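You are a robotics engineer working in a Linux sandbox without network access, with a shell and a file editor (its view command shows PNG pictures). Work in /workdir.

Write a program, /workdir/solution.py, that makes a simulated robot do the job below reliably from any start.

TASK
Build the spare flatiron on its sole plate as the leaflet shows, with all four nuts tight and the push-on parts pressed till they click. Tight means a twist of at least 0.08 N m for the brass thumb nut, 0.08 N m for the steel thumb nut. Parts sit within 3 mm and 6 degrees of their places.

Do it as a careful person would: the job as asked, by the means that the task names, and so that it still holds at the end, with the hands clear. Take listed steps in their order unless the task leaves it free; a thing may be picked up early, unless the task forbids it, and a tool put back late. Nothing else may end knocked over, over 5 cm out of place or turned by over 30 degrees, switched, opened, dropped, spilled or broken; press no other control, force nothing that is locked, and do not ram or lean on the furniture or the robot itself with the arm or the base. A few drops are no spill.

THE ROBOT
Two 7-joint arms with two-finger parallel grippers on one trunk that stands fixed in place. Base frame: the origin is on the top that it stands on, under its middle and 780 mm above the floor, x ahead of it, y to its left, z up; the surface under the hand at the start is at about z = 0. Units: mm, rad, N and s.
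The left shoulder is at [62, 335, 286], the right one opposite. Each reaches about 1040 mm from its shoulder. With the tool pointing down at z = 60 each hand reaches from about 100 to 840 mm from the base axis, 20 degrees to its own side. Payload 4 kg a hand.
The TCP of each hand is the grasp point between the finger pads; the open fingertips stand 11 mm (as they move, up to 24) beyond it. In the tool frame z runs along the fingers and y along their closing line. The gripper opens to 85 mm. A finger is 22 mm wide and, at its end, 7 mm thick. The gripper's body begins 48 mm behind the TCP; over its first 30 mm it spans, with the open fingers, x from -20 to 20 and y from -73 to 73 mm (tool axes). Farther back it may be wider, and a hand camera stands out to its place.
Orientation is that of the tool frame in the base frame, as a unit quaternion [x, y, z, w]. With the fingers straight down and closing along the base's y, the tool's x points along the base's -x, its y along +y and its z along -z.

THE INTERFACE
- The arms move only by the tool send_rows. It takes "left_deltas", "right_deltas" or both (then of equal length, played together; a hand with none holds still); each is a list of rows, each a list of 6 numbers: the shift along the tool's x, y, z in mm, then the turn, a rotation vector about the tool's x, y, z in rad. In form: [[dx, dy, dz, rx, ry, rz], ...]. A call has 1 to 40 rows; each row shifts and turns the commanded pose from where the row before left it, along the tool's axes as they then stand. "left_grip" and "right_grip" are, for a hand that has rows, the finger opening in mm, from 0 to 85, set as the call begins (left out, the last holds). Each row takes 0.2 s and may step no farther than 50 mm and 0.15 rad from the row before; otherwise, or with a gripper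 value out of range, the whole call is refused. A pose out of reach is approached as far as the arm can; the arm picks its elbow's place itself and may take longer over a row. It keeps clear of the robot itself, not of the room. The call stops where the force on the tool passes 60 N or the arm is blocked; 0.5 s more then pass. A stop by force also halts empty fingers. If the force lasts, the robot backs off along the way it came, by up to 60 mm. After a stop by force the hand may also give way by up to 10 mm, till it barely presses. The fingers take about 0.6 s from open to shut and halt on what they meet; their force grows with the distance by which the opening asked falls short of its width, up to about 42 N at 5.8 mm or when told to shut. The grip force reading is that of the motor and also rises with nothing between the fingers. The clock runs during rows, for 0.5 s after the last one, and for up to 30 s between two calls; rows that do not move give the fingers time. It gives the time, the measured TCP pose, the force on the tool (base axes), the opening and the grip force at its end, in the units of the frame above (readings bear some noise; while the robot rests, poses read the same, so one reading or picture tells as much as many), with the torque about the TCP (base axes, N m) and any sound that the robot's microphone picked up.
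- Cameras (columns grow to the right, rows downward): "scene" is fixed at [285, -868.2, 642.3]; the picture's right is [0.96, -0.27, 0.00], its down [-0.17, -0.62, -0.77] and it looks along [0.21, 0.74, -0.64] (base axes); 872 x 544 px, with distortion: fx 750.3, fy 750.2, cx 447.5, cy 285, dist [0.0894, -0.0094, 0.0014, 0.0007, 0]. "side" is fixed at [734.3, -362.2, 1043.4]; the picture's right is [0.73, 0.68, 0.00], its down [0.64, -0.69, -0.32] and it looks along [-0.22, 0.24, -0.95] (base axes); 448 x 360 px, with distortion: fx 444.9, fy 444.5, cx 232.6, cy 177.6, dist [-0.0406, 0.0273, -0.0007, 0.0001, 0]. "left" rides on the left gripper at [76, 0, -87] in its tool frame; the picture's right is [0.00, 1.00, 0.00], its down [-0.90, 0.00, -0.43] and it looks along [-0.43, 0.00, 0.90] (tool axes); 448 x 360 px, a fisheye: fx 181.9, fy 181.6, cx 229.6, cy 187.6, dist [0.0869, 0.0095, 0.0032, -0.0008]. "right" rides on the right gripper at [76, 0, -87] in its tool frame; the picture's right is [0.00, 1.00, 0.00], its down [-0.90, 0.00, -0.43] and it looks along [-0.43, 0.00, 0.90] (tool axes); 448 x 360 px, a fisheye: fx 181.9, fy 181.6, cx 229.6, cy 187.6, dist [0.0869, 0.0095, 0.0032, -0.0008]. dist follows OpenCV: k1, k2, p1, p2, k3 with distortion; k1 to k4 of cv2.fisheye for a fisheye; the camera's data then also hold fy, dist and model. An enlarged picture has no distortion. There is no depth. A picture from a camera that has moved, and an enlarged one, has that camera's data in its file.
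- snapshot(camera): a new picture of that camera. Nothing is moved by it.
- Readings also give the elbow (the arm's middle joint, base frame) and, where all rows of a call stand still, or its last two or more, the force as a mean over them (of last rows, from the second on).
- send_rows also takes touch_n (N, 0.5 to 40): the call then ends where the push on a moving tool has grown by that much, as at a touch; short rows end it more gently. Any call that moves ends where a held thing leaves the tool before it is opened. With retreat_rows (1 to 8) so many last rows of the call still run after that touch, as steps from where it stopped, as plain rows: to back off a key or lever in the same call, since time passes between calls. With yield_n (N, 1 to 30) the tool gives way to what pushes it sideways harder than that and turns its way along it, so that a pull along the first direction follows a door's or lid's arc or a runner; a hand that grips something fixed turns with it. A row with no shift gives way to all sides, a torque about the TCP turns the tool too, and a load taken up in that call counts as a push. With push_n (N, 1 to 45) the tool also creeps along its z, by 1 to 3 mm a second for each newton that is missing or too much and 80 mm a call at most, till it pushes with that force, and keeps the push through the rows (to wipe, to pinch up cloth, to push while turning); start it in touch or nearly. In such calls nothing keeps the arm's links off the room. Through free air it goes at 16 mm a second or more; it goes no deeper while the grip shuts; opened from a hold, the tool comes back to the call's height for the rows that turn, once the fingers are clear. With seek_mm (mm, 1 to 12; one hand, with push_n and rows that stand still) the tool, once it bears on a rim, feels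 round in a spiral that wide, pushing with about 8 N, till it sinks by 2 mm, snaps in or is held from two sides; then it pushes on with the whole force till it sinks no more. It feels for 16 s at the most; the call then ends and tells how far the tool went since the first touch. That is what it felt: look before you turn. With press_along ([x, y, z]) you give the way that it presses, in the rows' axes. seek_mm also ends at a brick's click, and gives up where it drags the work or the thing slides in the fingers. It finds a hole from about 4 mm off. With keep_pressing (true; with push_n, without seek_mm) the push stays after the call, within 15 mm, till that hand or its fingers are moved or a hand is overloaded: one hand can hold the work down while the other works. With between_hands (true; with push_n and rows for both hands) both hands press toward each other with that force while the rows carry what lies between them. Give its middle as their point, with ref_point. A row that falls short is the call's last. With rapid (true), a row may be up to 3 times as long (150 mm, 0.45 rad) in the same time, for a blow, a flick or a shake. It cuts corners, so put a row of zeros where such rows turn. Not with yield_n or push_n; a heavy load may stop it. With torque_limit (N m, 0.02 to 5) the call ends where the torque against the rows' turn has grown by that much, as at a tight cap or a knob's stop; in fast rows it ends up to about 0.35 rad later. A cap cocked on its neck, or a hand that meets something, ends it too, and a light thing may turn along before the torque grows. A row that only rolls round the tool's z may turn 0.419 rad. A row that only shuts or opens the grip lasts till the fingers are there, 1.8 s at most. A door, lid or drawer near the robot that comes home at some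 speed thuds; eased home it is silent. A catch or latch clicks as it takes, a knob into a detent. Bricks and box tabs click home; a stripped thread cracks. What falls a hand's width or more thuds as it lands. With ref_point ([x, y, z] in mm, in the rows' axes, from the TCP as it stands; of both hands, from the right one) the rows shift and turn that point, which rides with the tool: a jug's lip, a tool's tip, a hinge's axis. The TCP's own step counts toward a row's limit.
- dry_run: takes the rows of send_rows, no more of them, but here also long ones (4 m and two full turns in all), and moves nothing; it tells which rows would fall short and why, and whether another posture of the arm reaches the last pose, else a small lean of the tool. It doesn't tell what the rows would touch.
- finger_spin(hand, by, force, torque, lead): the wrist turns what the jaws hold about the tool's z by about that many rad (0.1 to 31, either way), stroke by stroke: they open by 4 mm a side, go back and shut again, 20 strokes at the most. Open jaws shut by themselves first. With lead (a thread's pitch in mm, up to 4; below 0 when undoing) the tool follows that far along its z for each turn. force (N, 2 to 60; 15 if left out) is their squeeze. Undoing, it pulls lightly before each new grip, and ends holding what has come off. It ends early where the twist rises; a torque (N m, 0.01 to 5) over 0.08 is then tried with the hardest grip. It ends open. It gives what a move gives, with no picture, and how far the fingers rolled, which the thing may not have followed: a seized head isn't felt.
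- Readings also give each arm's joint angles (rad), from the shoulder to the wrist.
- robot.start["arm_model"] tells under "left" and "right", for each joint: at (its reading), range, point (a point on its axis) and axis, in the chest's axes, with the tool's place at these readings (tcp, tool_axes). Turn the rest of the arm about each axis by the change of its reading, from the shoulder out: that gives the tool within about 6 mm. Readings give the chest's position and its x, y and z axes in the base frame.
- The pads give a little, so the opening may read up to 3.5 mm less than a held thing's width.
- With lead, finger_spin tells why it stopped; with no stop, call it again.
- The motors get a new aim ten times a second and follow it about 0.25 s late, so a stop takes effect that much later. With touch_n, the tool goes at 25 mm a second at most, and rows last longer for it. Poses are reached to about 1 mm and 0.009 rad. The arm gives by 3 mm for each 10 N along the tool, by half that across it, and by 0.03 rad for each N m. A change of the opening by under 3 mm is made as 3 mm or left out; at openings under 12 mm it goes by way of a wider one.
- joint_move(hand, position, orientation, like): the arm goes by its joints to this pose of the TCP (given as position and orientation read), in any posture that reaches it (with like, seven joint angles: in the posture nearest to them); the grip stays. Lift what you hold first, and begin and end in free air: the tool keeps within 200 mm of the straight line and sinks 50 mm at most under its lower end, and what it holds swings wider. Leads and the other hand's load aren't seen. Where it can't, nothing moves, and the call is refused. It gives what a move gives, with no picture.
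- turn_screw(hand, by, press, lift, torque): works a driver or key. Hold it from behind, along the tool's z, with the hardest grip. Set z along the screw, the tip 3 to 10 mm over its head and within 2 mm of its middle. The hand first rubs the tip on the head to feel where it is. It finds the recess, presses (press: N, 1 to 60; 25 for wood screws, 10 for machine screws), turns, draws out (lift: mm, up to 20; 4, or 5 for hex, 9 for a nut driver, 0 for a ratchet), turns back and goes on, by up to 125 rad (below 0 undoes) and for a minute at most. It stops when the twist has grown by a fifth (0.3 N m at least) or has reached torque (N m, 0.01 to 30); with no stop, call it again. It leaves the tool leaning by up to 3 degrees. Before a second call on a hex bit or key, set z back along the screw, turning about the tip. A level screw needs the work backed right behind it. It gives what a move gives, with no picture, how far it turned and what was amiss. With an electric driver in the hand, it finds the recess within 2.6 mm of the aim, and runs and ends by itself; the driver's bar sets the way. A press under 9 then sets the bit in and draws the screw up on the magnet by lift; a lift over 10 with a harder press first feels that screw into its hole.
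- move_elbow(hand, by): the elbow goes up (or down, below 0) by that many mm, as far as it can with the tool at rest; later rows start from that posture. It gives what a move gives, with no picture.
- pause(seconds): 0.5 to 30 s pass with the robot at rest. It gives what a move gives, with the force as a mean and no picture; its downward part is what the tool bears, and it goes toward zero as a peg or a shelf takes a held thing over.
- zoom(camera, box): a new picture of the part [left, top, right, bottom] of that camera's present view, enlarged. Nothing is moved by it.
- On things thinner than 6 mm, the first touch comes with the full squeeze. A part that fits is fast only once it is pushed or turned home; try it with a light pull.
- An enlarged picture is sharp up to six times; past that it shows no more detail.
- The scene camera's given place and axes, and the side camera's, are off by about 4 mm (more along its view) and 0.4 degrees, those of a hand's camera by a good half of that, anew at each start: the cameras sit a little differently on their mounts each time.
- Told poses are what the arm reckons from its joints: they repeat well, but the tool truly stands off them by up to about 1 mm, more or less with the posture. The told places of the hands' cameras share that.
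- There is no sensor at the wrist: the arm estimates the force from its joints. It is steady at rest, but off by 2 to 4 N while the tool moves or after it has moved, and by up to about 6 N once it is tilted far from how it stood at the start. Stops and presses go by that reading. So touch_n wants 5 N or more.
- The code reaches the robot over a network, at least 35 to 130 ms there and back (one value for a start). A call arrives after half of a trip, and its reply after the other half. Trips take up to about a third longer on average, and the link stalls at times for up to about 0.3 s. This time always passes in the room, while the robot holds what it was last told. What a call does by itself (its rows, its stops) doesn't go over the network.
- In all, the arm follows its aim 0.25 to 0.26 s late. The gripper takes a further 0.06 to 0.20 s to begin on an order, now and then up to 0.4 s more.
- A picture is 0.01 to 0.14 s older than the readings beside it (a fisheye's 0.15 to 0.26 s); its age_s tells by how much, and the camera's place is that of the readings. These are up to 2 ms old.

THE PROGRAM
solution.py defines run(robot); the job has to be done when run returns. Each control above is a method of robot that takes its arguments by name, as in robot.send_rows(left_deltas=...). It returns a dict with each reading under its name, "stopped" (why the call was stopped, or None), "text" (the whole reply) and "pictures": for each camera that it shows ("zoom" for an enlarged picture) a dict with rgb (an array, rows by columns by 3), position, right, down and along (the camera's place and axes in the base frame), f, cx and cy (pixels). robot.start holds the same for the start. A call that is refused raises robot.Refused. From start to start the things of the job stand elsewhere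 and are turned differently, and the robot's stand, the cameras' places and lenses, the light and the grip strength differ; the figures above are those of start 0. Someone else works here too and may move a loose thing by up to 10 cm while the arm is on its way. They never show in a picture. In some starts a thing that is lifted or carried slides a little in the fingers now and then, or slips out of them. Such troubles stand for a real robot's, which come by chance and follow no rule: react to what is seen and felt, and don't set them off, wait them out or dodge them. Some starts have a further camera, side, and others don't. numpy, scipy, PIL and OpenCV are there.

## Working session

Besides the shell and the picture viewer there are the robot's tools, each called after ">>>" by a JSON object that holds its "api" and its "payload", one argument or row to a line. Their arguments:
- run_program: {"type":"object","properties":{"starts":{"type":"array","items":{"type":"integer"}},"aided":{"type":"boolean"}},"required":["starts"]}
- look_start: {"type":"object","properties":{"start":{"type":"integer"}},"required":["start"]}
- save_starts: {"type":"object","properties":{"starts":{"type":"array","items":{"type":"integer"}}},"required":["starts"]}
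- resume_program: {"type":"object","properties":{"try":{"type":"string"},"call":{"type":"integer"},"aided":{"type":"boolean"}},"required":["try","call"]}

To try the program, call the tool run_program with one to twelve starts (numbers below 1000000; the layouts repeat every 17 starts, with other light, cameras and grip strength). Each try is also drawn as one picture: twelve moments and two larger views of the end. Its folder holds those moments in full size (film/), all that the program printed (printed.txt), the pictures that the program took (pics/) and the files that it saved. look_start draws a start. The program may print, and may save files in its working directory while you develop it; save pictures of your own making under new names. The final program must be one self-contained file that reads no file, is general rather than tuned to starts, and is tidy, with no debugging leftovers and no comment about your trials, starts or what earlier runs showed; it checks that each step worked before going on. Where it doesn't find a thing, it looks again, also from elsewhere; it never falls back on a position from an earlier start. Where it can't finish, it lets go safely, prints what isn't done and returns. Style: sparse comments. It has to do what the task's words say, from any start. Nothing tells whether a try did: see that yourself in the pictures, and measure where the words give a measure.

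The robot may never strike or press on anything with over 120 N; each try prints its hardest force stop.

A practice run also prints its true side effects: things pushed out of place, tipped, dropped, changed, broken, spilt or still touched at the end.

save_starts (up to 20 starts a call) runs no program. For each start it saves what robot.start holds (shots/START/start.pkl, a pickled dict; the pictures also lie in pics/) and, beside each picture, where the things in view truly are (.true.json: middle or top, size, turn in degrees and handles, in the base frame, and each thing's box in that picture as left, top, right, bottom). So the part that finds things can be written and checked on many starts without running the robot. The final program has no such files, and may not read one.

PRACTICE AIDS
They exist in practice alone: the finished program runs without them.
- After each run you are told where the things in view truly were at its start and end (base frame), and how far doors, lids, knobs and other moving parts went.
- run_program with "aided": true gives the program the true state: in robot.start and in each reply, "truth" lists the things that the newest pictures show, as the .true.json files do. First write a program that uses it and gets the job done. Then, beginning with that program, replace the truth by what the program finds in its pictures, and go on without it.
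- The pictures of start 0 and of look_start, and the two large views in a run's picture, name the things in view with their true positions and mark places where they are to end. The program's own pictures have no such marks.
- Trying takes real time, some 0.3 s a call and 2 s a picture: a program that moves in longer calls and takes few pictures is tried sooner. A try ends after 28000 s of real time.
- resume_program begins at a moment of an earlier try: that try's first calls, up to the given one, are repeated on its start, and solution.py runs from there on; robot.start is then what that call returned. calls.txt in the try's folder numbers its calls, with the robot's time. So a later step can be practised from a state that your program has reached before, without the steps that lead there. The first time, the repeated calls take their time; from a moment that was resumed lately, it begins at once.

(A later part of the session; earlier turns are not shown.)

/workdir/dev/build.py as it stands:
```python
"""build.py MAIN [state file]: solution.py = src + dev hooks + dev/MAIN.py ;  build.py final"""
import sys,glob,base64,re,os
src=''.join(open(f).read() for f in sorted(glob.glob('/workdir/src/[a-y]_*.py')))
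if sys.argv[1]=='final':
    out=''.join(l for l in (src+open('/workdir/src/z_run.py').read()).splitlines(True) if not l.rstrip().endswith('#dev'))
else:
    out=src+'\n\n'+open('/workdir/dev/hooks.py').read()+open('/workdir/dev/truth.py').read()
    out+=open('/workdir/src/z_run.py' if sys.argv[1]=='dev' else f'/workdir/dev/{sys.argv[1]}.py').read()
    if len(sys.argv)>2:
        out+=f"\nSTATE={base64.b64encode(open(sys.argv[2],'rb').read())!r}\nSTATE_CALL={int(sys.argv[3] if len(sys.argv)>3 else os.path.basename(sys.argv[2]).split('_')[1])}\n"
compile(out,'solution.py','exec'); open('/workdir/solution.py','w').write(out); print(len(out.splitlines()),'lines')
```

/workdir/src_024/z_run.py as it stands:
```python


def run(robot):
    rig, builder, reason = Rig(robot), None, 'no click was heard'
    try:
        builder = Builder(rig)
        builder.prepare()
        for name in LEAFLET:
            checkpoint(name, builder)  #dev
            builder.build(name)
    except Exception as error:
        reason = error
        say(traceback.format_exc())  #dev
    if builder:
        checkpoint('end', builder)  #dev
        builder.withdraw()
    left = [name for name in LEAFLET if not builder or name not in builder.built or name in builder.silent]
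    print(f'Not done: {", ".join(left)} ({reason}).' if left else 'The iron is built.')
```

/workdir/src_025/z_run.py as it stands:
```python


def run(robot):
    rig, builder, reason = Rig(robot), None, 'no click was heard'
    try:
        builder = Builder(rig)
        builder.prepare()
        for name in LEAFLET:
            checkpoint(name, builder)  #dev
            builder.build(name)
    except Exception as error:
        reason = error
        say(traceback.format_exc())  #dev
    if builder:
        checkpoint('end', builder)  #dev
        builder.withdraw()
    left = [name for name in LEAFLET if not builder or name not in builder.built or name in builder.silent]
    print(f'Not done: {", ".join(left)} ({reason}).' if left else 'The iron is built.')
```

```bash
cd /workdir && python3 dev/build.py x5 && rm -rf src_027 && cp -r src src_027
```

```text
2565 lines
```

>>> {"api": "run_program", "payload": {
  "starts": [58,59,60,61,62,63,64,65,66,67,68,69]
}}

```text
start 58: the program ran to its end; ended at 2355 s after 1484 calls; force stops 0; side effects: none; picture: runs/027_start58/film.png
truly, at the start (base frame, mm): beige heating element middle [244.0, -152.0, 18.0], turned 45.0 degrees; black pressure plate middle [304.0, -212.0, 20.0], turned 45.0 degrees; white ceramic spacer middle [549.0, -207.0, 13.0], turned -90.0 degrees; blue thermostat middle [427.0, -321.0, 18.0], turned 51.0 degrees; brown terminal block middle [325.0, -423.0, 8.0], turned 53.0 degrees; shiny iron cover middle [618.0, 200.0, 29.0], turned 45.0 degrees; red iron deck middle [677.0, 125.0, 21.0], turned 45.0 degrees; brass thumb nut middle [500.0, -204.0, 14.0], turned -82.0 degrees; brass thumb nut middle [337.0, -351.0, 14.0], turned 114.0 degrees; yellow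 spindle middle [400.0, -366.0, 15.0], turned -95.0 degrees; green thermal fuse middle [610.0, -183.0, 6.0], turned 45.0 degrees; steel thumb nut middle [432.0, -162.0, 15.0], turned -84.0 degrees; steel thumb nut middle [531.0, -258.0, 8.0], turned -134.0 degrees; black temperature knob middle [527.0, -89.0, 15.0], turned -162.0 degrees; red iron handle middle [743.0, 5.0, 22.0], turned 71.0 degrees; small pilot bulb middle [578.0, 67.0, 15.0], turned 144.0 degrees
truly, at the end (base frame, mm): beige heating element middle [477.0, -26.0, 18.0], turned 45.0 degrees; black pressure plate middle [477.0, -25.0, 23.0], turned 44.0 degrees; blue thermostat middle [484.0, -19.0, 44.0], turned 44.0 degrees; brown terminal block middle [422.0, -80.0, 26.0], turned 44.0 degrees; shiny iron cover middle [480.0, -24.0, 36.0], turned 44.0 degrees; red iron deck middle [472.0, -31.0, 60.0], turned 44.0 degrees; brass thumb nut middle [469.0, -60.0, 32.0], turned -67.0 degrees; brass thumb nut middle [443.0, -33.0, 32.0], turned -138.0 degrees; yellow spindle middle [478.0, -25.0, 61.0], turned -56.0 degrees; steel thumb nut middle [518.0, 14.0, 71.0], turned -23.0 degrees; steel thumb nut middle [437.0, -64.0, 71.0], turned 7.0 degrees; black temperature knob middle [478.0, -25.0, 75.0], turned -28.0 degrees; red iron handle middle [478.0, -26.0, 103.0], turned 45.0 degrees; small pilot bulb middle [516.0, 12.0, 142.0], turned -99.0 degrees; orange lamp lens middle [516.0, 12.0, 142.0], turned -111.0 degrees; grey cord guard middle [436.0, -66.0, 149.0], turned -41.0 degrees
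18 built []

start 59: the program ran to its end; ended at 2609 s after 1494 calls; force stops 0; side effects: none; picture: runs/027_start59/film.png
truly, at the start (base frame, mm): beige heating element middle [209.0, -116.0, 18.0], turned 45.0 degrees; black pressure plate middle [269.0, -176.0, 20.0], turned 45.0 degrees; white ceramic spacer middle [153.0, -206.0, 13.0], turned -116.0 degrees; blue thermostat middle [297.0, -367.0, 18.0], turned 171.0 degrees; brown terminal block middle [504.0, -200.0, 19.0], turned -38.0 degrees; shiny iron cover middle [582.0, 236.0, 29.0], turned 45.0 degrees; red iron deck middle [641.0, 160.0, 21.0], turned 45.0 degrees; brass thumb nut middle [197.0, -293.0, 5.0], turned 7.0 degrees; brass thumb nut middle [378.0, -169.0, 14.0], turned -38.0 degrees; yellow spindle middle [251.0, -307.0, 15.0], turned -161.0 degrees; green thermal fuse middle [187.0, -232.0, 16.0], turned 103.0 degrees; steel thumb nut middle [445.0, -238.0, 15.0], turned 62.0 degrees; steel thumb nut middle [370.0, -335.0, 15.0], turned 80.0 degrees; black temperature knob middle [574.0, -126.0, 15.0], turned -135.0 degrees; red iron handle middle [753.0, 112.0, 22.0], turned -95.0 degrees; small pilot bulb middle [685.0, -16.0, 15.0], turned -172.0 degrees
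truly, at the end (base frame, mm): beige heating element middle [444.0, 10.0, 18.0], turned 44.0 degrees; black pressure plate middle [443.0, 10.0, 23.0], turned 45.0 degrees; white ceramic spacer middle [443.0, 11.0, 31.0], turned 153.0 degrees; blue thermostat middle [449.0, 17.0, 44.0], turned 45.0 degrees; brown terminal block middle [387.0, -43.0, 26.0], turned 44.0 degrees; shiny iron cover middle [446.0, 13.0, 36.0], turned 44.0 degrees; red iron deck middle [437.0, 6.0, 60.0], turned 45.0 degrees; brass thumb nut middle [435.0, -24.0, 32.0], turned -39.0 degrees; brass thumb nut middle [408.0, 3.0, 32.0], turned 143.0 degrees; yellow spindle middle [443.0, 11.0, 61.0], turned -161.0 degrees; green thermal fuse middle [387.0, -43.0, 36.0], turned -2.0 degrees; steel thumb nut middle [483.0, 50.0, 71.0], turned -85.0 degrees; steel thumb nut middle [403.0, -28.0, 71.0], turned -39.0 degrees; black temperature knob middle [443.0, 11.0, 75.0], turned -148.0 degrees; red iron handle middle [442.0, 11.0, 103.0], turned 45.0 degrees; small pilot bulb middle [481.0, 49.0, 142.0], turned -59.0 degrees
18 built []

start 60: the program ran to its end; ended at 2443 s after 1487 calls; force stops 0; side effects: none; picture: runs/027_start60/film.png
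truly, at the start (base frame, mm): beige heating element middle [244.0, -152.0, 18.0], turned 45.0 degrees; black pressure plate middle [304.0, -212.0, 20.0], turned 45.0 degrees; white ceramic spacer middle [323.0, -268.0, 13.0], turned 23.0 degrees; blue thermostat middle [379.0, -366.0, 18.0], turned 6.0 degrees; brown terminal block middle [427.0, -335.0, 19.0], turned -91.0 degrees; shiny iron cover middle [618.0, 200.0, 29.0], turned 45.0 degrees; red iron deck middle [677.0, 125.0, 21.0], turned 45.0 degrees; brass thumb nut middle [366.0, -124.0, 14.0], turned 180.0 degrees; brass thumb nut middle [588.0, -179.0, 14.0], turned -153.0 degrees; yellow spindle middle [231.0, -316.0, 6.0], turned 117.0 degrees; green thermal fuse middle [346.0, -298.0, 16.0], turned -35.0 degrees; steel thumb nut middle [391.0, -156.0, 15.0], turned 173.0 degrees; steel thumb nut middle [348.0, -402.0, 15.0], turned 100.0 degrees; black temperature knob middle [536.0, -144.0, 15.0], turned 59.0 degrees; red iron handle middle [794.0, 81.0, 22.0], turned 58.0 degrees; small pilot bulb middle [662.0, -2.0, 15.0], turned -124.0 degrees
truly, at the end (base frame, mm): beige heating element middle [478.0, -25.0, 18.0], turned 44.0 degrees; black pressure plate middle [477.0, -25.0, 23.0], turned 45.0 degrees; white ceramic spacer middle [478.0, -25.0, 31.0], turned -143.0 degrees; blue thermostat middle [484.0, -19.0, 44.0], turned 44.0 degrees; brown terminal block middle [421.0, -80.0, 26.0], turned -136.0 degrees; shiny iron cover middle [481.0, -23.0, 36.0], turned 44.0 degrees; red iron deck middle [472.0, -31.0, 60.0], turned 44.0 degrees; brass thumb nut middle [443.0, -32.0, 32.0], turned -54.0 degrees; brass thumb nut middle [470.0, -60.0, 32.0], turned -63.0 degrees; yellow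 spindle middle [478.0, -24.0, 61.0], turned -135.0 degrees; green thermal fuse middle [421.0, -80.0, 36.0], turned 160.0 degrees; steel thumb nut middle [438.0, -64.0, 71.0], turned -126.0 degrees; steel thumb nut middle [518.0, 14.0, 71.0], turned 9.0 degrees; black temperature knob middle [478.0, -24.0, 75.0], turned 21.0 degrees; red iron handle middle [478.0, -25.0, 103.0], turned 44.0 degrees; small pilot bulb middle [517.0, 12.0, 142.0], turned -98.0 degrees
18 built []

start 61: the program ran to its end; ended at 2284 s after 1362 calls; force stops 0; side effects: none; picture: runs/027_start61/film.png
truly, at the start (base frame, mm): beige heating element middle [244.0, -152.0, 18.0], turned 45.0 degrees; black pressure plate middle [304.0, -212.0, 20.0], turned 45.0 degrees; white ceramic spacer middle [487.0, -312.0, 4.0], turned 171.0 degrees; blue thermostat middle [420.0, -319.0, 18.0], turned 48.0 degrees; brown terminal block middle [351.0, -407.0, 19.0], turned -85.0 degrees; shiny iron cover middle [618.0, 200.0, 29.0], turned 45.0 degrees; red iron deck middle [677.0, 125.0, 21.0], turned 45.0 degrees; brass thumb nut middle [473.0, -275.0, 14.0], turned 52.0 degrees; brass thumb nut middle [416.0, -158.0, 14.0], turned -134.0 degrees; yellow spindle middle [302.0, -388.0, 9.0], turned -122.0 degrees; green thermal fuse middle [468.0, -178.0, 16.0], turned -116.0 degrees; steel thumb nut middle [571.0, -136.0, 15.0], turned 135.0 degrees; steel thumb nut middle [550.0, -251.0, 6.0], turned 20.0 degrees; black temperature knob middle [372.0, -123.0, 15.0], turned -58.0 degrees; red iron handle middle [742.0, 71.0, 47.0], turned 45.0 degrees; small pilot bulb middle [642.0, -130.0, 15.0], turned -172.0 degrees
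truly, at the end (base frame, mm): beige heating element middle [478.0, -26.0, 18.0], turned 44.0 degrees; black pressure plate middle [477.0, -25.0, 23.0], turned 44.0 degrees; white ceramic spacer middle [477.0, -25.0, 31.0], turned -129.0 degrees; blue thermostat middle [483.0, -20.0, 44.0], turned 45.0 degrees; brown terminal block middle [422.0, -80.0, 26.0], turned -136.0 degrees; shiny iron cover middle [480.0, -24.0, 36.0], turned 44.0 degrees; red iron deck middle [472.0, -32.0, 60.0], turned 45.0 degrees; brass thumb nut middle [469.0, -60.0, 32.0], turned 95.0 degrees; brass thumb nut middle [443.0, -33.0, 32.0], turned -131.0 degrees; yellow spindle middle [477.0, -25.0, 61.0], turned -41.0 degrees; green thermal fuse middle [422.0, -80.0, 36.0], turned -132.0 degrees; steel thumb nut middle [437.0, -64.0, 71.0], turned -145.0 degrees; steel thumb nut middle [518.0, 14.0, 71.0], turned -100.0 degrees; black temperature knob middle [477.0, -25.0, 75.0], turned 121.0 degrees; red iron handle middle [477.0, -26.0, 103.0], turned 45.0 degrees; small pilot bulb middle [516.0, 12.0, 142.0], turned -116.0 degrees
18 built []

start 62: the program ran to its end; ended at 2451 s after 1439 calls; force stops 0; side effects: none; picture: runs/027_start62/film.png
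truly, at the start (base frame, mm): beige heating element middle [244.0, -152.0, 18.0], turned 45.0 degrees; black pressure plate middle [304.0, -212.0, 20.0], turned 45.0 degrees; white ceramic spacer middle [361.0, -109.0, 13.0], turned -14.0 degrees; blue thermostat middle [303.0, -356.0, 18.0], turned -101.0 degrees; brown terminal block middle [196.0, -262.0, 19.0], turned -121.0 degrees; shiny iron cover middle [618.0, 200.0, 29.0], turned 45.0 degrees; red iron deck middle [677.0, 125.0, 21.0], turned 45.0 degrees; brass thumb nut middle [374.0, -141.0, 14.0], turned 51.0 degrees; brass thumb nut middle [502.0, -116.0, 14.0], turned -85.0 degrees; yellow spindle middle [412.0, -266.0, 15.0], turned 2.0 degrees; green thermal fuse middle [472.0, -130.0, 16.0], turned -54.0 degrees; steel thumb nut middle [325.0, -314.0, 15.0], turned 72.0 degrees; steel thumb nut middle [515.0, -161.0, 15.0], turned -35.0 degrees; black temperature knob middle [330.0, -414.0, 12.0], turned 86.0 degrees; red iron handle middle [767.0, 20.0, 22.0], turned 47.0 degrees; small pilot bulb middle [702.0, -66.0, 15.0], turned 161.0 degrees
truly, at the end (base frame, mm): beige heating element middle [477.0, -24.0, 18.0], turned 44.0 degrees; black pressure plate middle [478.0, -25.0, 23.0], turned 44.0 degrees; white ceramic spacer middle [478.0, -25.0, 31.0], turned -131.0 degrees; blue thermostat middle [483.0, -19.0, 44.0], turned 45.0 degrees; brown terminal block middle [421.0, -80.0, 26.0], turned 44.0 degrees; shiny iron cover middle [480.0, -22.0, 36.0], turned 44.0 degrees; red iron deck middle [472.0, -31.0, 60.0], turned 45.0 degrees; brass thumb nut middle [443.0, -32.0, 32.0], turned 68.0 degrees; brass thumb nut middle [469.0, -60.0, 32.0], turned 64.0 degrees; yellow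 spindle middle [478.0, -24.0, 61.0], turned -48.0 degrees; green thermal fuse middle [421.0, -80.0, 36.0], turned 170.0 degrees; steel thumb nut middle [518.0, 14.0, 71.0], turned 162.0 degrees; steel thumb nut middle [438.0, -64.0, 71.0], turned 143.0 degrees; black temperature knob middle [478.0, -24.0, 75.0], turned -158.0 degrees; red iron handle middle [478.0, -25.0, 103.0], turned 45.0 degrees; small pilot bulb middle [516.0, 12.0, 142.0], turned -99.0 degrees
18 built []

start 63: the program ran to its end; ended at 2179 s after 1330 calls; force stops 0; side effects: none; picture: runs/027_start63/film.png
truly, at the start (base frame, mm): beige heating element middle [209.0, -116.0, 18.0], turned 45.0 degrees; black pressure plate middle [269.0, -176.0, 20.0], turned 45.0 degrees; white ceramic spacer middle [482.0, -222.0, 13.0], turned 17.0 degrees; blue thermostat middle [434.0, -208.0, 18.0], turned -136.0 degrees; brown terminal block middle [179.0, -243.0, 19.0], turned -171.0 degrees; shiny iron cover middle [582.0, 236.0, 29.0], turned 45.0 degrees; red iron deck middle [641.0, 160.0, 21.0], turned 45.0 degrees; brass thumb nut middle [390.0, -149.0, 14.0], turned -19.0 degrees; brass thumb nut middle [547.0, -149.0, 14.0], turned 131.0 degrees; yellow spindle middle [438.0, -158.0, 15.0], turned -28.0 degrees; green thermal fuse middle [336.0, -192.0, 16.0], turned -138.0 degrees; steel thumb nut middle [336.0, -80.0, 15.0], turned -23.0 degrees; steel thumb nut middle [332.0, -239.0, 15.0], turned -171.0 degrees; black temperature knob middle [459.0, -104.0, 15.0], turned -98.0 degrees; red iron handle middle [749.0, 122.0, 22.0], turned 18.0 degrees; small pilot bulb middle [562.0, -16.0, 15.0], turned 77.0 degrees
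truly, at the end (base frame, mm): beige heating element middle [443.0, 11.0, 18.0], turned 45.0 degrees; black pressure plate middle [443.0, 11.0, 23.0], turned 44.0 degrees; white ceramic spacer middle [442.0, 10.0, 31.0], turned 14.0 degrees; blue thermostat middle [449.0, 16.0, 44.0], turned 45.0 degrees; brown terminal block middle [386.0, -44.0, 26.0], turned 44.0 degrees; shiny iron cover middle [445.0, 13.0, 36.0], turned 45.0 degrees; red iron deck middle [437.0, 5.0, 60.0], turned 45.0 degrees; brass thumb nut middle [408.0, 3.0, 32.0], turned -2.0 degrees; brass thumb nut middle [434.0, -24.0, 32.0], turned 110.0 degrees; yellow spindle middle [443.0, 11.0, 61.0], turned -50.0 degrees; green thermal fuse middle [386.0, -44.0, 36.0], turned 101.0 degrees; steel thumb nut middle [403.0, -28.0, 71.0], turned 21.0 degrees; steel thumb nut middle [483.0, 50.0, 71.0], turned -50.0 degrees; black temperature knob middle [443.0, 11.0, 75.0], turned 70.0 degrees; red iron handle middle [442.0, 11.0, 103.0], turned 45.0 degrees; small pilot bulb middle [481.0, 48.0, 142.0], turned -38.0 degrees
18 built []

start 64: the program ran to its end; ended at 2419 s after 1469 calls; force stops 0; side effects: none; picture: runs/027_start64/film.png
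truly, at the start (base frame, mm): beige heating element middle [244.0, -152.0, 18.0], turned 45.0 degrees; black pressure plate middle [304.0, -212.0, 20.0], turned 45.0 degrees; white ceramic spacer middle [529.0, -113.0, 13.0], turned -93.0 degrees; blue thermostat middle [476.0, -157.0, 18.0], turned -55.0 degrees; brown terminal block middle [417.0, -345.0, 19.0], turned -178.0 degrees; shiny iron cover middle [618.0, 200.0, 29.0], turned 45.0 degrees; red iron deck middle [677.0, 125.0, 21.0], turned 45.0 degrees; brass thumb nut middle [324.0, -416.0, 5.0], turned -133.0 degrees; brass thumb nut middle [554.0, -214.0, 14.0], turned 7.0 degrees; yellow spindle middle [355.0, -97.0, 15.0], turned 177.0 degrees; green thermal fuse middle [324.0, -328.0, 16.0], turned 156.0 degrees; steel thumb nut middle [434.0, -177.0, 15.0], turned -60.0 degrees; steel thumb nut middle [385.0, -417.0, 8.0], turned -133.0 degrees; black temperature knob middle [397.0, -132.0, 15.0], turned -59.0 degrees; red iron handle middle [718.0, 47.0, 22.0], turned 54.0 degrees; small pilot bulb middle [815.0, 39.0, 15.0], turned 62.0 degrees
truly, at the end (base frame, mm): beige heating element middle [478.0, -25.0, 18.0], turned 44.0 degrees; black pressure plate middle [478.0, -25.0, 23.0], turned 44.0 degrees; blue thermostat middle [483.0, -20.0, 44.0], turned 44.0 degrees; brown terminal block middle [422.0, -80.0, 26.0], turned 44.0 degrees; shiny iron cover middle [480.0, -24.0, 36.0], turned 44.0 degrees; red iron deck middle [472.0, -32.0, 60.0], turned 45.0 degrees; brass thumb nut middle [470.0, -60.0, 32.0], turned -58.0 degrees; brass thumb nut middle [443.0, -33.0, 32.0], turned -66.0 degrees; yellow spindle middle [478.0, -26.0, 61.0], turned -70.0 degrees; green thermal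 fuse middle [422.0, -80.0, 36.0], turned -10.0 degrees; steel thumb nut middle [518.0, 14.0, 71.0], turned -120.0 degrees; steel thumb nut middle [438.0, -64.0, 71.0], turned -22.0 degrees; black temperature knob middle [478.0, -26.0, 75.0], turned 119.0 degrees; red iron handle middle [478.0, -26.0, 103.0], turned 44.0 degrees; small pilot bulb middle [516.0, 12.0, 142.0], turned -7.0 degrees; orange lamp lens middle [516.0, 12.0, 142.0], turned -111.0 degrees
18 built []

start 65: the program ran to its end; ended at 1509 s after 1076 calls; force stops 0; side effects: none; picture: runs/027_start65/film.png
truly, at the start (base frame, mm): beige heating element middle [244.0, -152.0, 18.0], turned 45.0 degrees; black pressure plate middle [304.0, -212.0, 20.0], turned 45.0 degrees; white ceramic spacer middle [225.0, -289.0, 13.0], turned -121.0 degrees; blue thermostat middle [267.0, -318.0, 18.0], turned 133.0 degrees; brown terminal block middle [494.0, -132.0, 19.0], turned -48.0 degrees; shiny iron cover middle [618.0, 200.0, 29.0], turned 45.0 degrees; red iron deck middle [677.0, 125.0, 21.0], turned 45.0 degrees; brass thumb nut middle [302.0, -383.0, 7.0], turned 132.0 degrees; brass thumb nut middle [535.0, -270.0, 5.0], turned 108.0 degrees; yellow spindle middle [367.0, -118.0, 15.0], turned -168.0 degrees; green thermal fuse middle [583.0, -220.0, 7.0], turned -22.0 degrees; steel thumb nut middle [444.0, -317.0, 15.0], turned 39.0 degrees; steel thumb nut middle [760.0, -39.0, 6.0], turned 111.0 degrees; black temperature knob middle [421.0, -199.0, 15.0], turned 2.0 degrees; red iron handle middle [742.0, 71.0, 47.0], turned 45.0 degrees; small pilot bulb middle [555.0, -99.0, 15.0], turned 4.0 degrees
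truly, at the end (base frame, mm): beige heating element middle [371.0, -280.0, 11.0], turned 29.0 degrees; black pressure plate middle [305.0, -212.0, 20.0], turned 45.0 degrees; white ceramic spacer middle [225.0, -289.0, 13.0], turned -121.0 degrees; blue thermostat middle [268.0, -318.0, 18.0], turned 133.0 degrees; brown terminal block middle [494.0, -132.0, 19.0], turned -48.0 degrees; shiny iron cover middle [618.0, 200.0, 29.0], turned 45.0 degrees; red iron deck middle [677.0, 125.0, 21.0], turned 45.0 degrees; brass thumb nut middle [302.0, -383.0, 7.0], turned 132.0 degrees; brass thumb nut middle [535.0, -270.0, 5.0], turned 108.0 degrees; yellow spindle middle [367.0, -119.0, 15.0], turned -168.0 degrees; green thermal fuse middle [583.0, -220.0, 7.0], turned -22.0 degrees; steel thumb nut middle [444.0, -317.0, 15.0], turned 39.0 degrees; steel thumb nut middle [760.0, -39.0, 6.0], turned 111.0 degrees; black temperature knob middle [422.0, -200.0, 15.0], turned 2.0 degrees; red iron handle middle [743.0, 70.0, 47.0], turned 45.0 degrees; small pilot bulb middle [556.0, -99.0, 15.0], turned 4.0 degrees
FAILED element Hopeless('it does not go over its pins')
0 built []

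start 66: the program ran to its end; ended at 2415 s after 1432 calls; force stops 0; side effects: none; picture: runs/027_start66/film.png
truly, at the start (base frame, mm): beige heating element middle [244.0, -152.0, 18.0], turned 45.0 degrees; black pressure plate middle [304.0, -212.0, 20.0], turned 45.0 degrees; white ceramic spacer middle [392.0, -308.0, 13.0], turned 112.0 degrees; blue thermostat middle [285.0, -370.0, 14.0], turned 124.0 degrees; brown terminal block middle [353.0, -279.0, 19.0], turned 114.0 degrees; shiny iron cover middle [618.0, 200.0, 29.0], turned 45.0 degrees; red iron deck middle [677.0, 125.0, 21.0], turned 45.0 degrees; brass thumb nut middle [527.0, -236.0, 14.0], turned -91.0 degrees; brass thumb nut middle [378.0, -137.0, 14.0], turned -92.0 degrees; yellow spindle middle [214.0, -279.0, 15.0], turned 172.0 degrees; green thermal fuse middle [474.0, -330.0, 7.0], turned 77.0 degrees; steel thumb nut middle [600.0, -198.0, 8.0], turned -144.0 degrees; steel thumb nut middle [392.0, -378.0, 15.0], turned 32.0 degrees; black temperature knob middle [547.0, -112.0, 15.0], turned 63.0 degrees; red iron handle middle [742.0, 71.0, 47.0], turned 45.0 degrees; small pilot bulb middle [590.0, -33.0, 15.0], turned 26.0 degrees
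truly, at the end (base frame, mm): beige heating element middle [478.0, -26.0, 18.0], turned 44.0 degrees; black pressure plate middle [478.0, -25.0, 23.0], turned 45.0 degrees; white ceramic spacer middle [478.0, -25.0, 31.0], turned 23.0 degrees; blue thermostat middle [483.0, -20.0, 44.0], turned 45.0 degrees; brown terminal block middle [422.0, -79.0, 26.0], turned -135.0 degrees; shiny iron cover middle [480.0, -23.0, 36.0], turned 44.0 degrees; red iron deck middle [472.0, -30.0, 60.0], turned 44.0 degrees; brass thumb nut middle [443.0, -33.0, 32.0], turned -170.0 degrees; brass thumb nut middle [469.0, -60.0, 32.0], turned 46.0 degrees; yellow spindle middle [477.0, -26.0, 61.0], turned -48.0 degrees; green thermal fuse middle [422.0, -79.0, 36.0], turned 136.0 degrees; steel thumb nut middle [437.0, -64.0, 71.0], turned -161.0 degrees; steel thumb nut middle [518.0, 14.0, 71.0], turned 104.0 degrees; black temperature knob middle [477.0, -26.0, 75.0], turned -120.0 degrees; red iron handle middle [477.0, -25.0, 103.0], turned 44.0 degrees; small pilot bulb middle [516.0, 13.0, 142.0], turned -54.0 degrees
18 built []

start 67: the program ran to its end; ended at 2292 s after 1374 calls; force stops 0; side effects: none; picture: runs/027_start67/film.png
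truly, at the start (base frame, mm): beige heating element middle [244.0, -152.0, 18.0], turned 45.0 degrees; black pressure plate middle [304.0, -212.0, 20.0], turned 45.0 degrees; white ceramic spacer middle [513.0, -122.0, 13.0], turned -89.0 degrees; blue thermostat middle [488.0, -226.0, 18.0], turned 138.0 degrees; brown terminal block middle [292.0, -387.0, 10.0], turned 23.0 degrees; shiny iron cover middle [618.0, 200.0, 29.0], turned 45.0 degrees; red iron deck middle [677.0, 125.0, 21.0], turned 45.0 degrees; brass thumb nut middle [588.0, -216.0, 5.0], turned -18.0 degrees; brass thumb nut middle [234.0, -333.0, 5.0], turned 68.0 degrees; yellow spindle middle [436.0, -311.0, 15.0], turned -95.0 degrees; green thermal fuse middle [276.0, -342.0, 16.0], turned -9.0 degrees; steel thumb nut middle [391.0, -113.0, 15.0], turned -56.0 degrees; steel thumb nut middle [402.0, -366.0, 15.0], turned 4.0 degrees; black temperature knob middle [374.0, -275.0, 15.0], turned -50.0 degrees; red iron handle middle [771.0, 109.0, 22.0], turned -124.0 degrees; small pilot bulb middle [640.0, 11.0, 15.0], turned -160.0 degrees
truly, at the end (base frame, mm): beige heating element middle [478.0, -26.0, 18.0], turned 45.0 degrees; black pressure plate middle [477.0, -25.0, 23.0], turned 45.0 degrees; blue thermostat middle [484.0, -19.0, 44.0], turned 46.0 degrees; brown terminal block middle [423.0, -80.0, 26.0], turned -135.0 degrees; shiny iron cover middle [480.0, -23.0, 36.0], turned 45.0 degrees; red iron deck middle [472.0, -31.0, 60.0], turned 45.0 degrees; brass thumb nut middle [470.0, -59.0, 32.0], turned 100.0 degrees; brass thumb nut middle [443.0, -33.0, 32.0], turned 99.0 degrees; yellow spindle middle [478.0, -25.0, 61.0], turned -53.0 degrees; green thermal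 fuse middle [423.0, -80.0, 36.0], turned -128.0 degrees; steel thumb nut middle [438.0, -64.0, 71.0], turned 86.0 degrees; steel thumb nut middle [517.0, 15.0, 71.0], turned 8.0 degrees; black temperature knob middle [478.0, -25.0, 75.0], turned 40.0 degrees; red iron handle middle [478.0, -25.0, 103.0], turned 45.0 degrees; small pilot bulb middle [516.0, 13.0, 142.0], turned -110.0 degrees; orange lamp lens middle [516.0, 13.0, 142.0], turned -122.0 degrees
18 built []

start 68: the program ran to its end; ended at 2839 s after 1708 calls; force stops 0; side effects: none; picture: runs/027_start68/film.png
truly, at the start (base frame, mm): beige heating element middle [244.0, -152.0, 18.0], turned 45.0 degrees; black pressure plate middle [304.0, -212.0, 20.0], turned 45.0 degrees; white ceramic spacer middle [337.0, -335.0, 13.0], turned 78.0 degrees; blue thermostat middle [603.0, -173.0, 18.0], turned -135.0 degrees; brown terminal block middle [228.0, -281.0, 19.0], turned 79.0 degrees; shiny iron cover middle [618.0, 200.0, 29.0], turned 45.0 degrees; red iron deck middle [677.0, 125.0, 21.0], turned 45.0 degrees; brass thumb nut middle [342.0, -425.0, 7.0], turned -43.0 degrees; brass thumb nut middle [473.0, -131.0, 14.0], turned -100.0 degrees; yellow spindle middle [264.0, -375.0, 6.0], turned 78.0 degrees; green thermal fuse middle [525.0, -243.0, 16.0], turned -163.0 degrees; steel thumb nut middle [392.0, -366.0, 15.0], turned 103.0 degrees; steel thumb nut middle [452.0, -254.0, 15.0], turned 120.0 degrees; black temperature knob middle [408.0, -141.0, 15.0], turned -61.0 degrees; red iron handle middle [749.0, -26.0, 22.0], turned -129.0 degrees; small pilot bulb middle [616.0, 16.0, 15.0], turned -102.0 degrees
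truly, at the end (base frame, mm): beige heating element middle [478.0, -25.0, 18.0], turned 44.0 degrees; black pressure plate middle [478.0, -25.0, 23.0], turned 44.0 degrees; white ceramic spacer middle [478.0, -25.0, 31.0], turned 168.0 degrees; blue thermostat middle [484.0, -20.0, 44.0], turned 44.0 degrees; brown terminal block middle [422.0, -79.0, 26.0], turned -136.0 degrees; shiny iron cover middle [481.0, -23.0, 36.0], turned 44.0 degrees; red iron deck middle [472.0, -31.0, 60.0], turned 44.0 degrees; brass thumb nut middle [470.0, -60.0, 32.0], turned 40.0 degrees; brass thumb nut middle [443.0, -32.0, 32.0], turned 45.0 degrees; yellow spindle middle [478.0, -25.0, 61.0], turned 76.0 degrees; green thermal fuse middle [422.0, -79.0, 36.0], turned 16.0 degrees; steel thumb nut middle [438.0, -64.0, 71.0], turned 152.0 degrees; steel thumb nut middle [518.0, 14.0, 71.0], turned 110.0 degrees; black temperature knob middle [478.0, -25.0, 75.0], turned 93.0 degrees; red iron handle middle [477.0, -26.0, 103.0], turned 44.0 degrees; small pilot bulb middle [516.0, 12.0, 142.0], turned -56.0 degrees
18 built []

start 69: the program ran to its end; ended at 2496 s after 1419 calls; force stops 0; side effects: none; picture: runs/027_start69/film.png
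truly, at the start (base frame, mm): beige heating element middle [244.0, -152.0, 18.0], turned 45.0 degrees; black pressure plate middle [304.0, -212.0, 20.0], turned 45.0 degrees; white ceramic spacer middle [420.0, -222.0, 13.0], turned 174.0 degrees; blue thermostat middle [480.0, -124.0, 18.0], turned 35.0 degrees; brown terminal block middle [487.0, -285.0, 19.0], turned -176.0 degrees; shiny iron cover middle [618.0, 200.0, 29.0], turned 45.0 degrees; red iron deck middle [677.0, 125.0, 21.0], turned 45.0 degrees; brass thumb nut middle [545.0, -260.0, 5.0], turned 30.0 degrees; brass thumb nut middle [603.0, -186.0, 5.0], turned 26.0 degrees; yellow spindle middle [345.0, -121.0, 15.0], turned 179.0 degrees; green thermal fuse middle [196.0, -236.0, 16.0], turned -163.0 degrees; steel thumb nut middle [356.0, -308.0, 15.0], turned 129.0 degrees; steel thumb nut middle [399.0, -118.0, 15.0], turned 6.0 degrees; black temperature knob middle [390.0, -347.0, 15.0], turned 145.0 degrees; red iron handle middle [827.0, 90.0, 22.0], turned 88.0 degrees; small pilot bulb middle [651.0, -51.0, 15.0], turned 149.0 degrees
truly, at the end (base frame, mm): beige heating element middle [478.0, -26.0, 18.0], turned 44.0 degrees; black pressure plate middle [478.0, -26.0, 23.0], turned 44.0 degrees; white ceramic spacer middle [478.0, -25.0, 31.0], turned -96.0 degrees; blue thermostat middle [484.0, -20.0, 44.0], turned 44.0 degrees; brown terminal block middle [421.0, -80.0, 26.0], turned -136.0 degrees; shiny iron cover middle [480.0, -23.0, 36.0], turned 45.0 degrees; red iron deck middle [471.0, -32.0, 60.0], turned 45.0 degrees; brass thumb nut middle [443.0, -33.0, 32.0], turned -57.0 degrees; brass thumb nut middle [469.0, -60.0, 32.0], turned -139.0 degrees; yellow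 spindle middle [478.0, -26.0, 61.0], turned -51.0 degrees; green thermal fuse middle [421.0, -80.0, 36.0], turned -119.0 degrees; steel thumb nut middle [437.0, -64.0, 71.0], turned -90.0 degrees; steel thumb nut middle [518.0, 14.0, 71.0], turned -174.0 degrees; black temperature knob middle [478.0, -26.0, 75.0], turned -109.0 degrees; red iron handle middle [477.0, -26.0, 103.0], turned 45.0 degrees; orange lamp lens middle [515.0, 12.0, 142.0], turned -105.0 degrees
18 built []
```

```bash
cd /workdir; ls; ls runs | tail -20; wc -l src/*.py
```

```text
data
dev
old
pics
runs
shots
solution.py
src
src_022
src_023
src_024
src_025
src_027
start0
025_start51
025_start52
025_start53
025_start54
025_start55
025_start56
025_start57
026_start57
027_start58
027_start59
027_start60
027_start61
027_start62
027_start63
027_start64
027_start65
027_start66
027_start67
027_start68
027_start69
   226 src/a_geom.py
   219 src/b_parts.py
   181 src/c_view.py
   277 src/d_arm.py
   271 src/e_plan.py
   410 src/f_find.py
   310 src/g_scout.py
   540 src/h_job.py
    18 src/z_run.py
  2452 total
RUN 022 causes: (1) straight move between two vantage poses hit the rear long stud (sole is loose on the board, board loose on table); (2) plan_strokes clearance==level margin bug; (3) find() chose the other nut while one sat on the stud; (4) fuse lifted after pressing took the block along; (5) outer knuckle model too slim (handle); (6) programs share my 4 GB: surveys OOM-killed with 12 in parallel; (7) s9 spindle along board edge needs end-to-end hold. Cap dev runs (abort early): batch took 7 h.
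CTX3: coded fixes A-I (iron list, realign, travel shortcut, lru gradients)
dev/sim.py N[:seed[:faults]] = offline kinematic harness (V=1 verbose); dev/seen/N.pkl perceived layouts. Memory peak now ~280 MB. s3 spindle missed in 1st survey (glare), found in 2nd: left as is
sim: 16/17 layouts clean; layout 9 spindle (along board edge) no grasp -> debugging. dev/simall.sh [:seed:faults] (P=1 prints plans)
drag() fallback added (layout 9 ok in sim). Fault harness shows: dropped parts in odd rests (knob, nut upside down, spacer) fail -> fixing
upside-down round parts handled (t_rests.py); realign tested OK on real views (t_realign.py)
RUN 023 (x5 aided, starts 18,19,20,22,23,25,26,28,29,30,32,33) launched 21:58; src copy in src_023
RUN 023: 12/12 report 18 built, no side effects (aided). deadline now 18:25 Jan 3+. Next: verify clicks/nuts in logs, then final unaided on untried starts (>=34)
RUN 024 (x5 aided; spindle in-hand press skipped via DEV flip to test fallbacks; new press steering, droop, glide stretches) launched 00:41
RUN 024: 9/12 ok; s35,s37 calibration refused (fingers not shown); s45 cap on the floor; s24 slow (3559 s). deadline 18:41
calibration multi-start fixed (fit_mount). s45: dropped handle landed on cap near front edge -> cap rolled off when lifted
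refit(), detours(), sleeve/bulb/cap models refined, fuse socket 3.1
RUN 025 (x5 UNAIDED, starts 46-57) launched 04:08
RUN 025: 11/12 built unaided; s57 failed at cover (cover left at z=57, thermostat 43)
CTX: s57 = spindle+thermostat tipped 11 deg after pinch press -> straighten(); joint_move refusals -> swing_in_stages; testing by resume (x7)
RUN 026 (resume s57): straighten 3/3 OK, staged swing OK
RUN 027 (x5 UNAIDED, starts 58-69) launched 07:18
```

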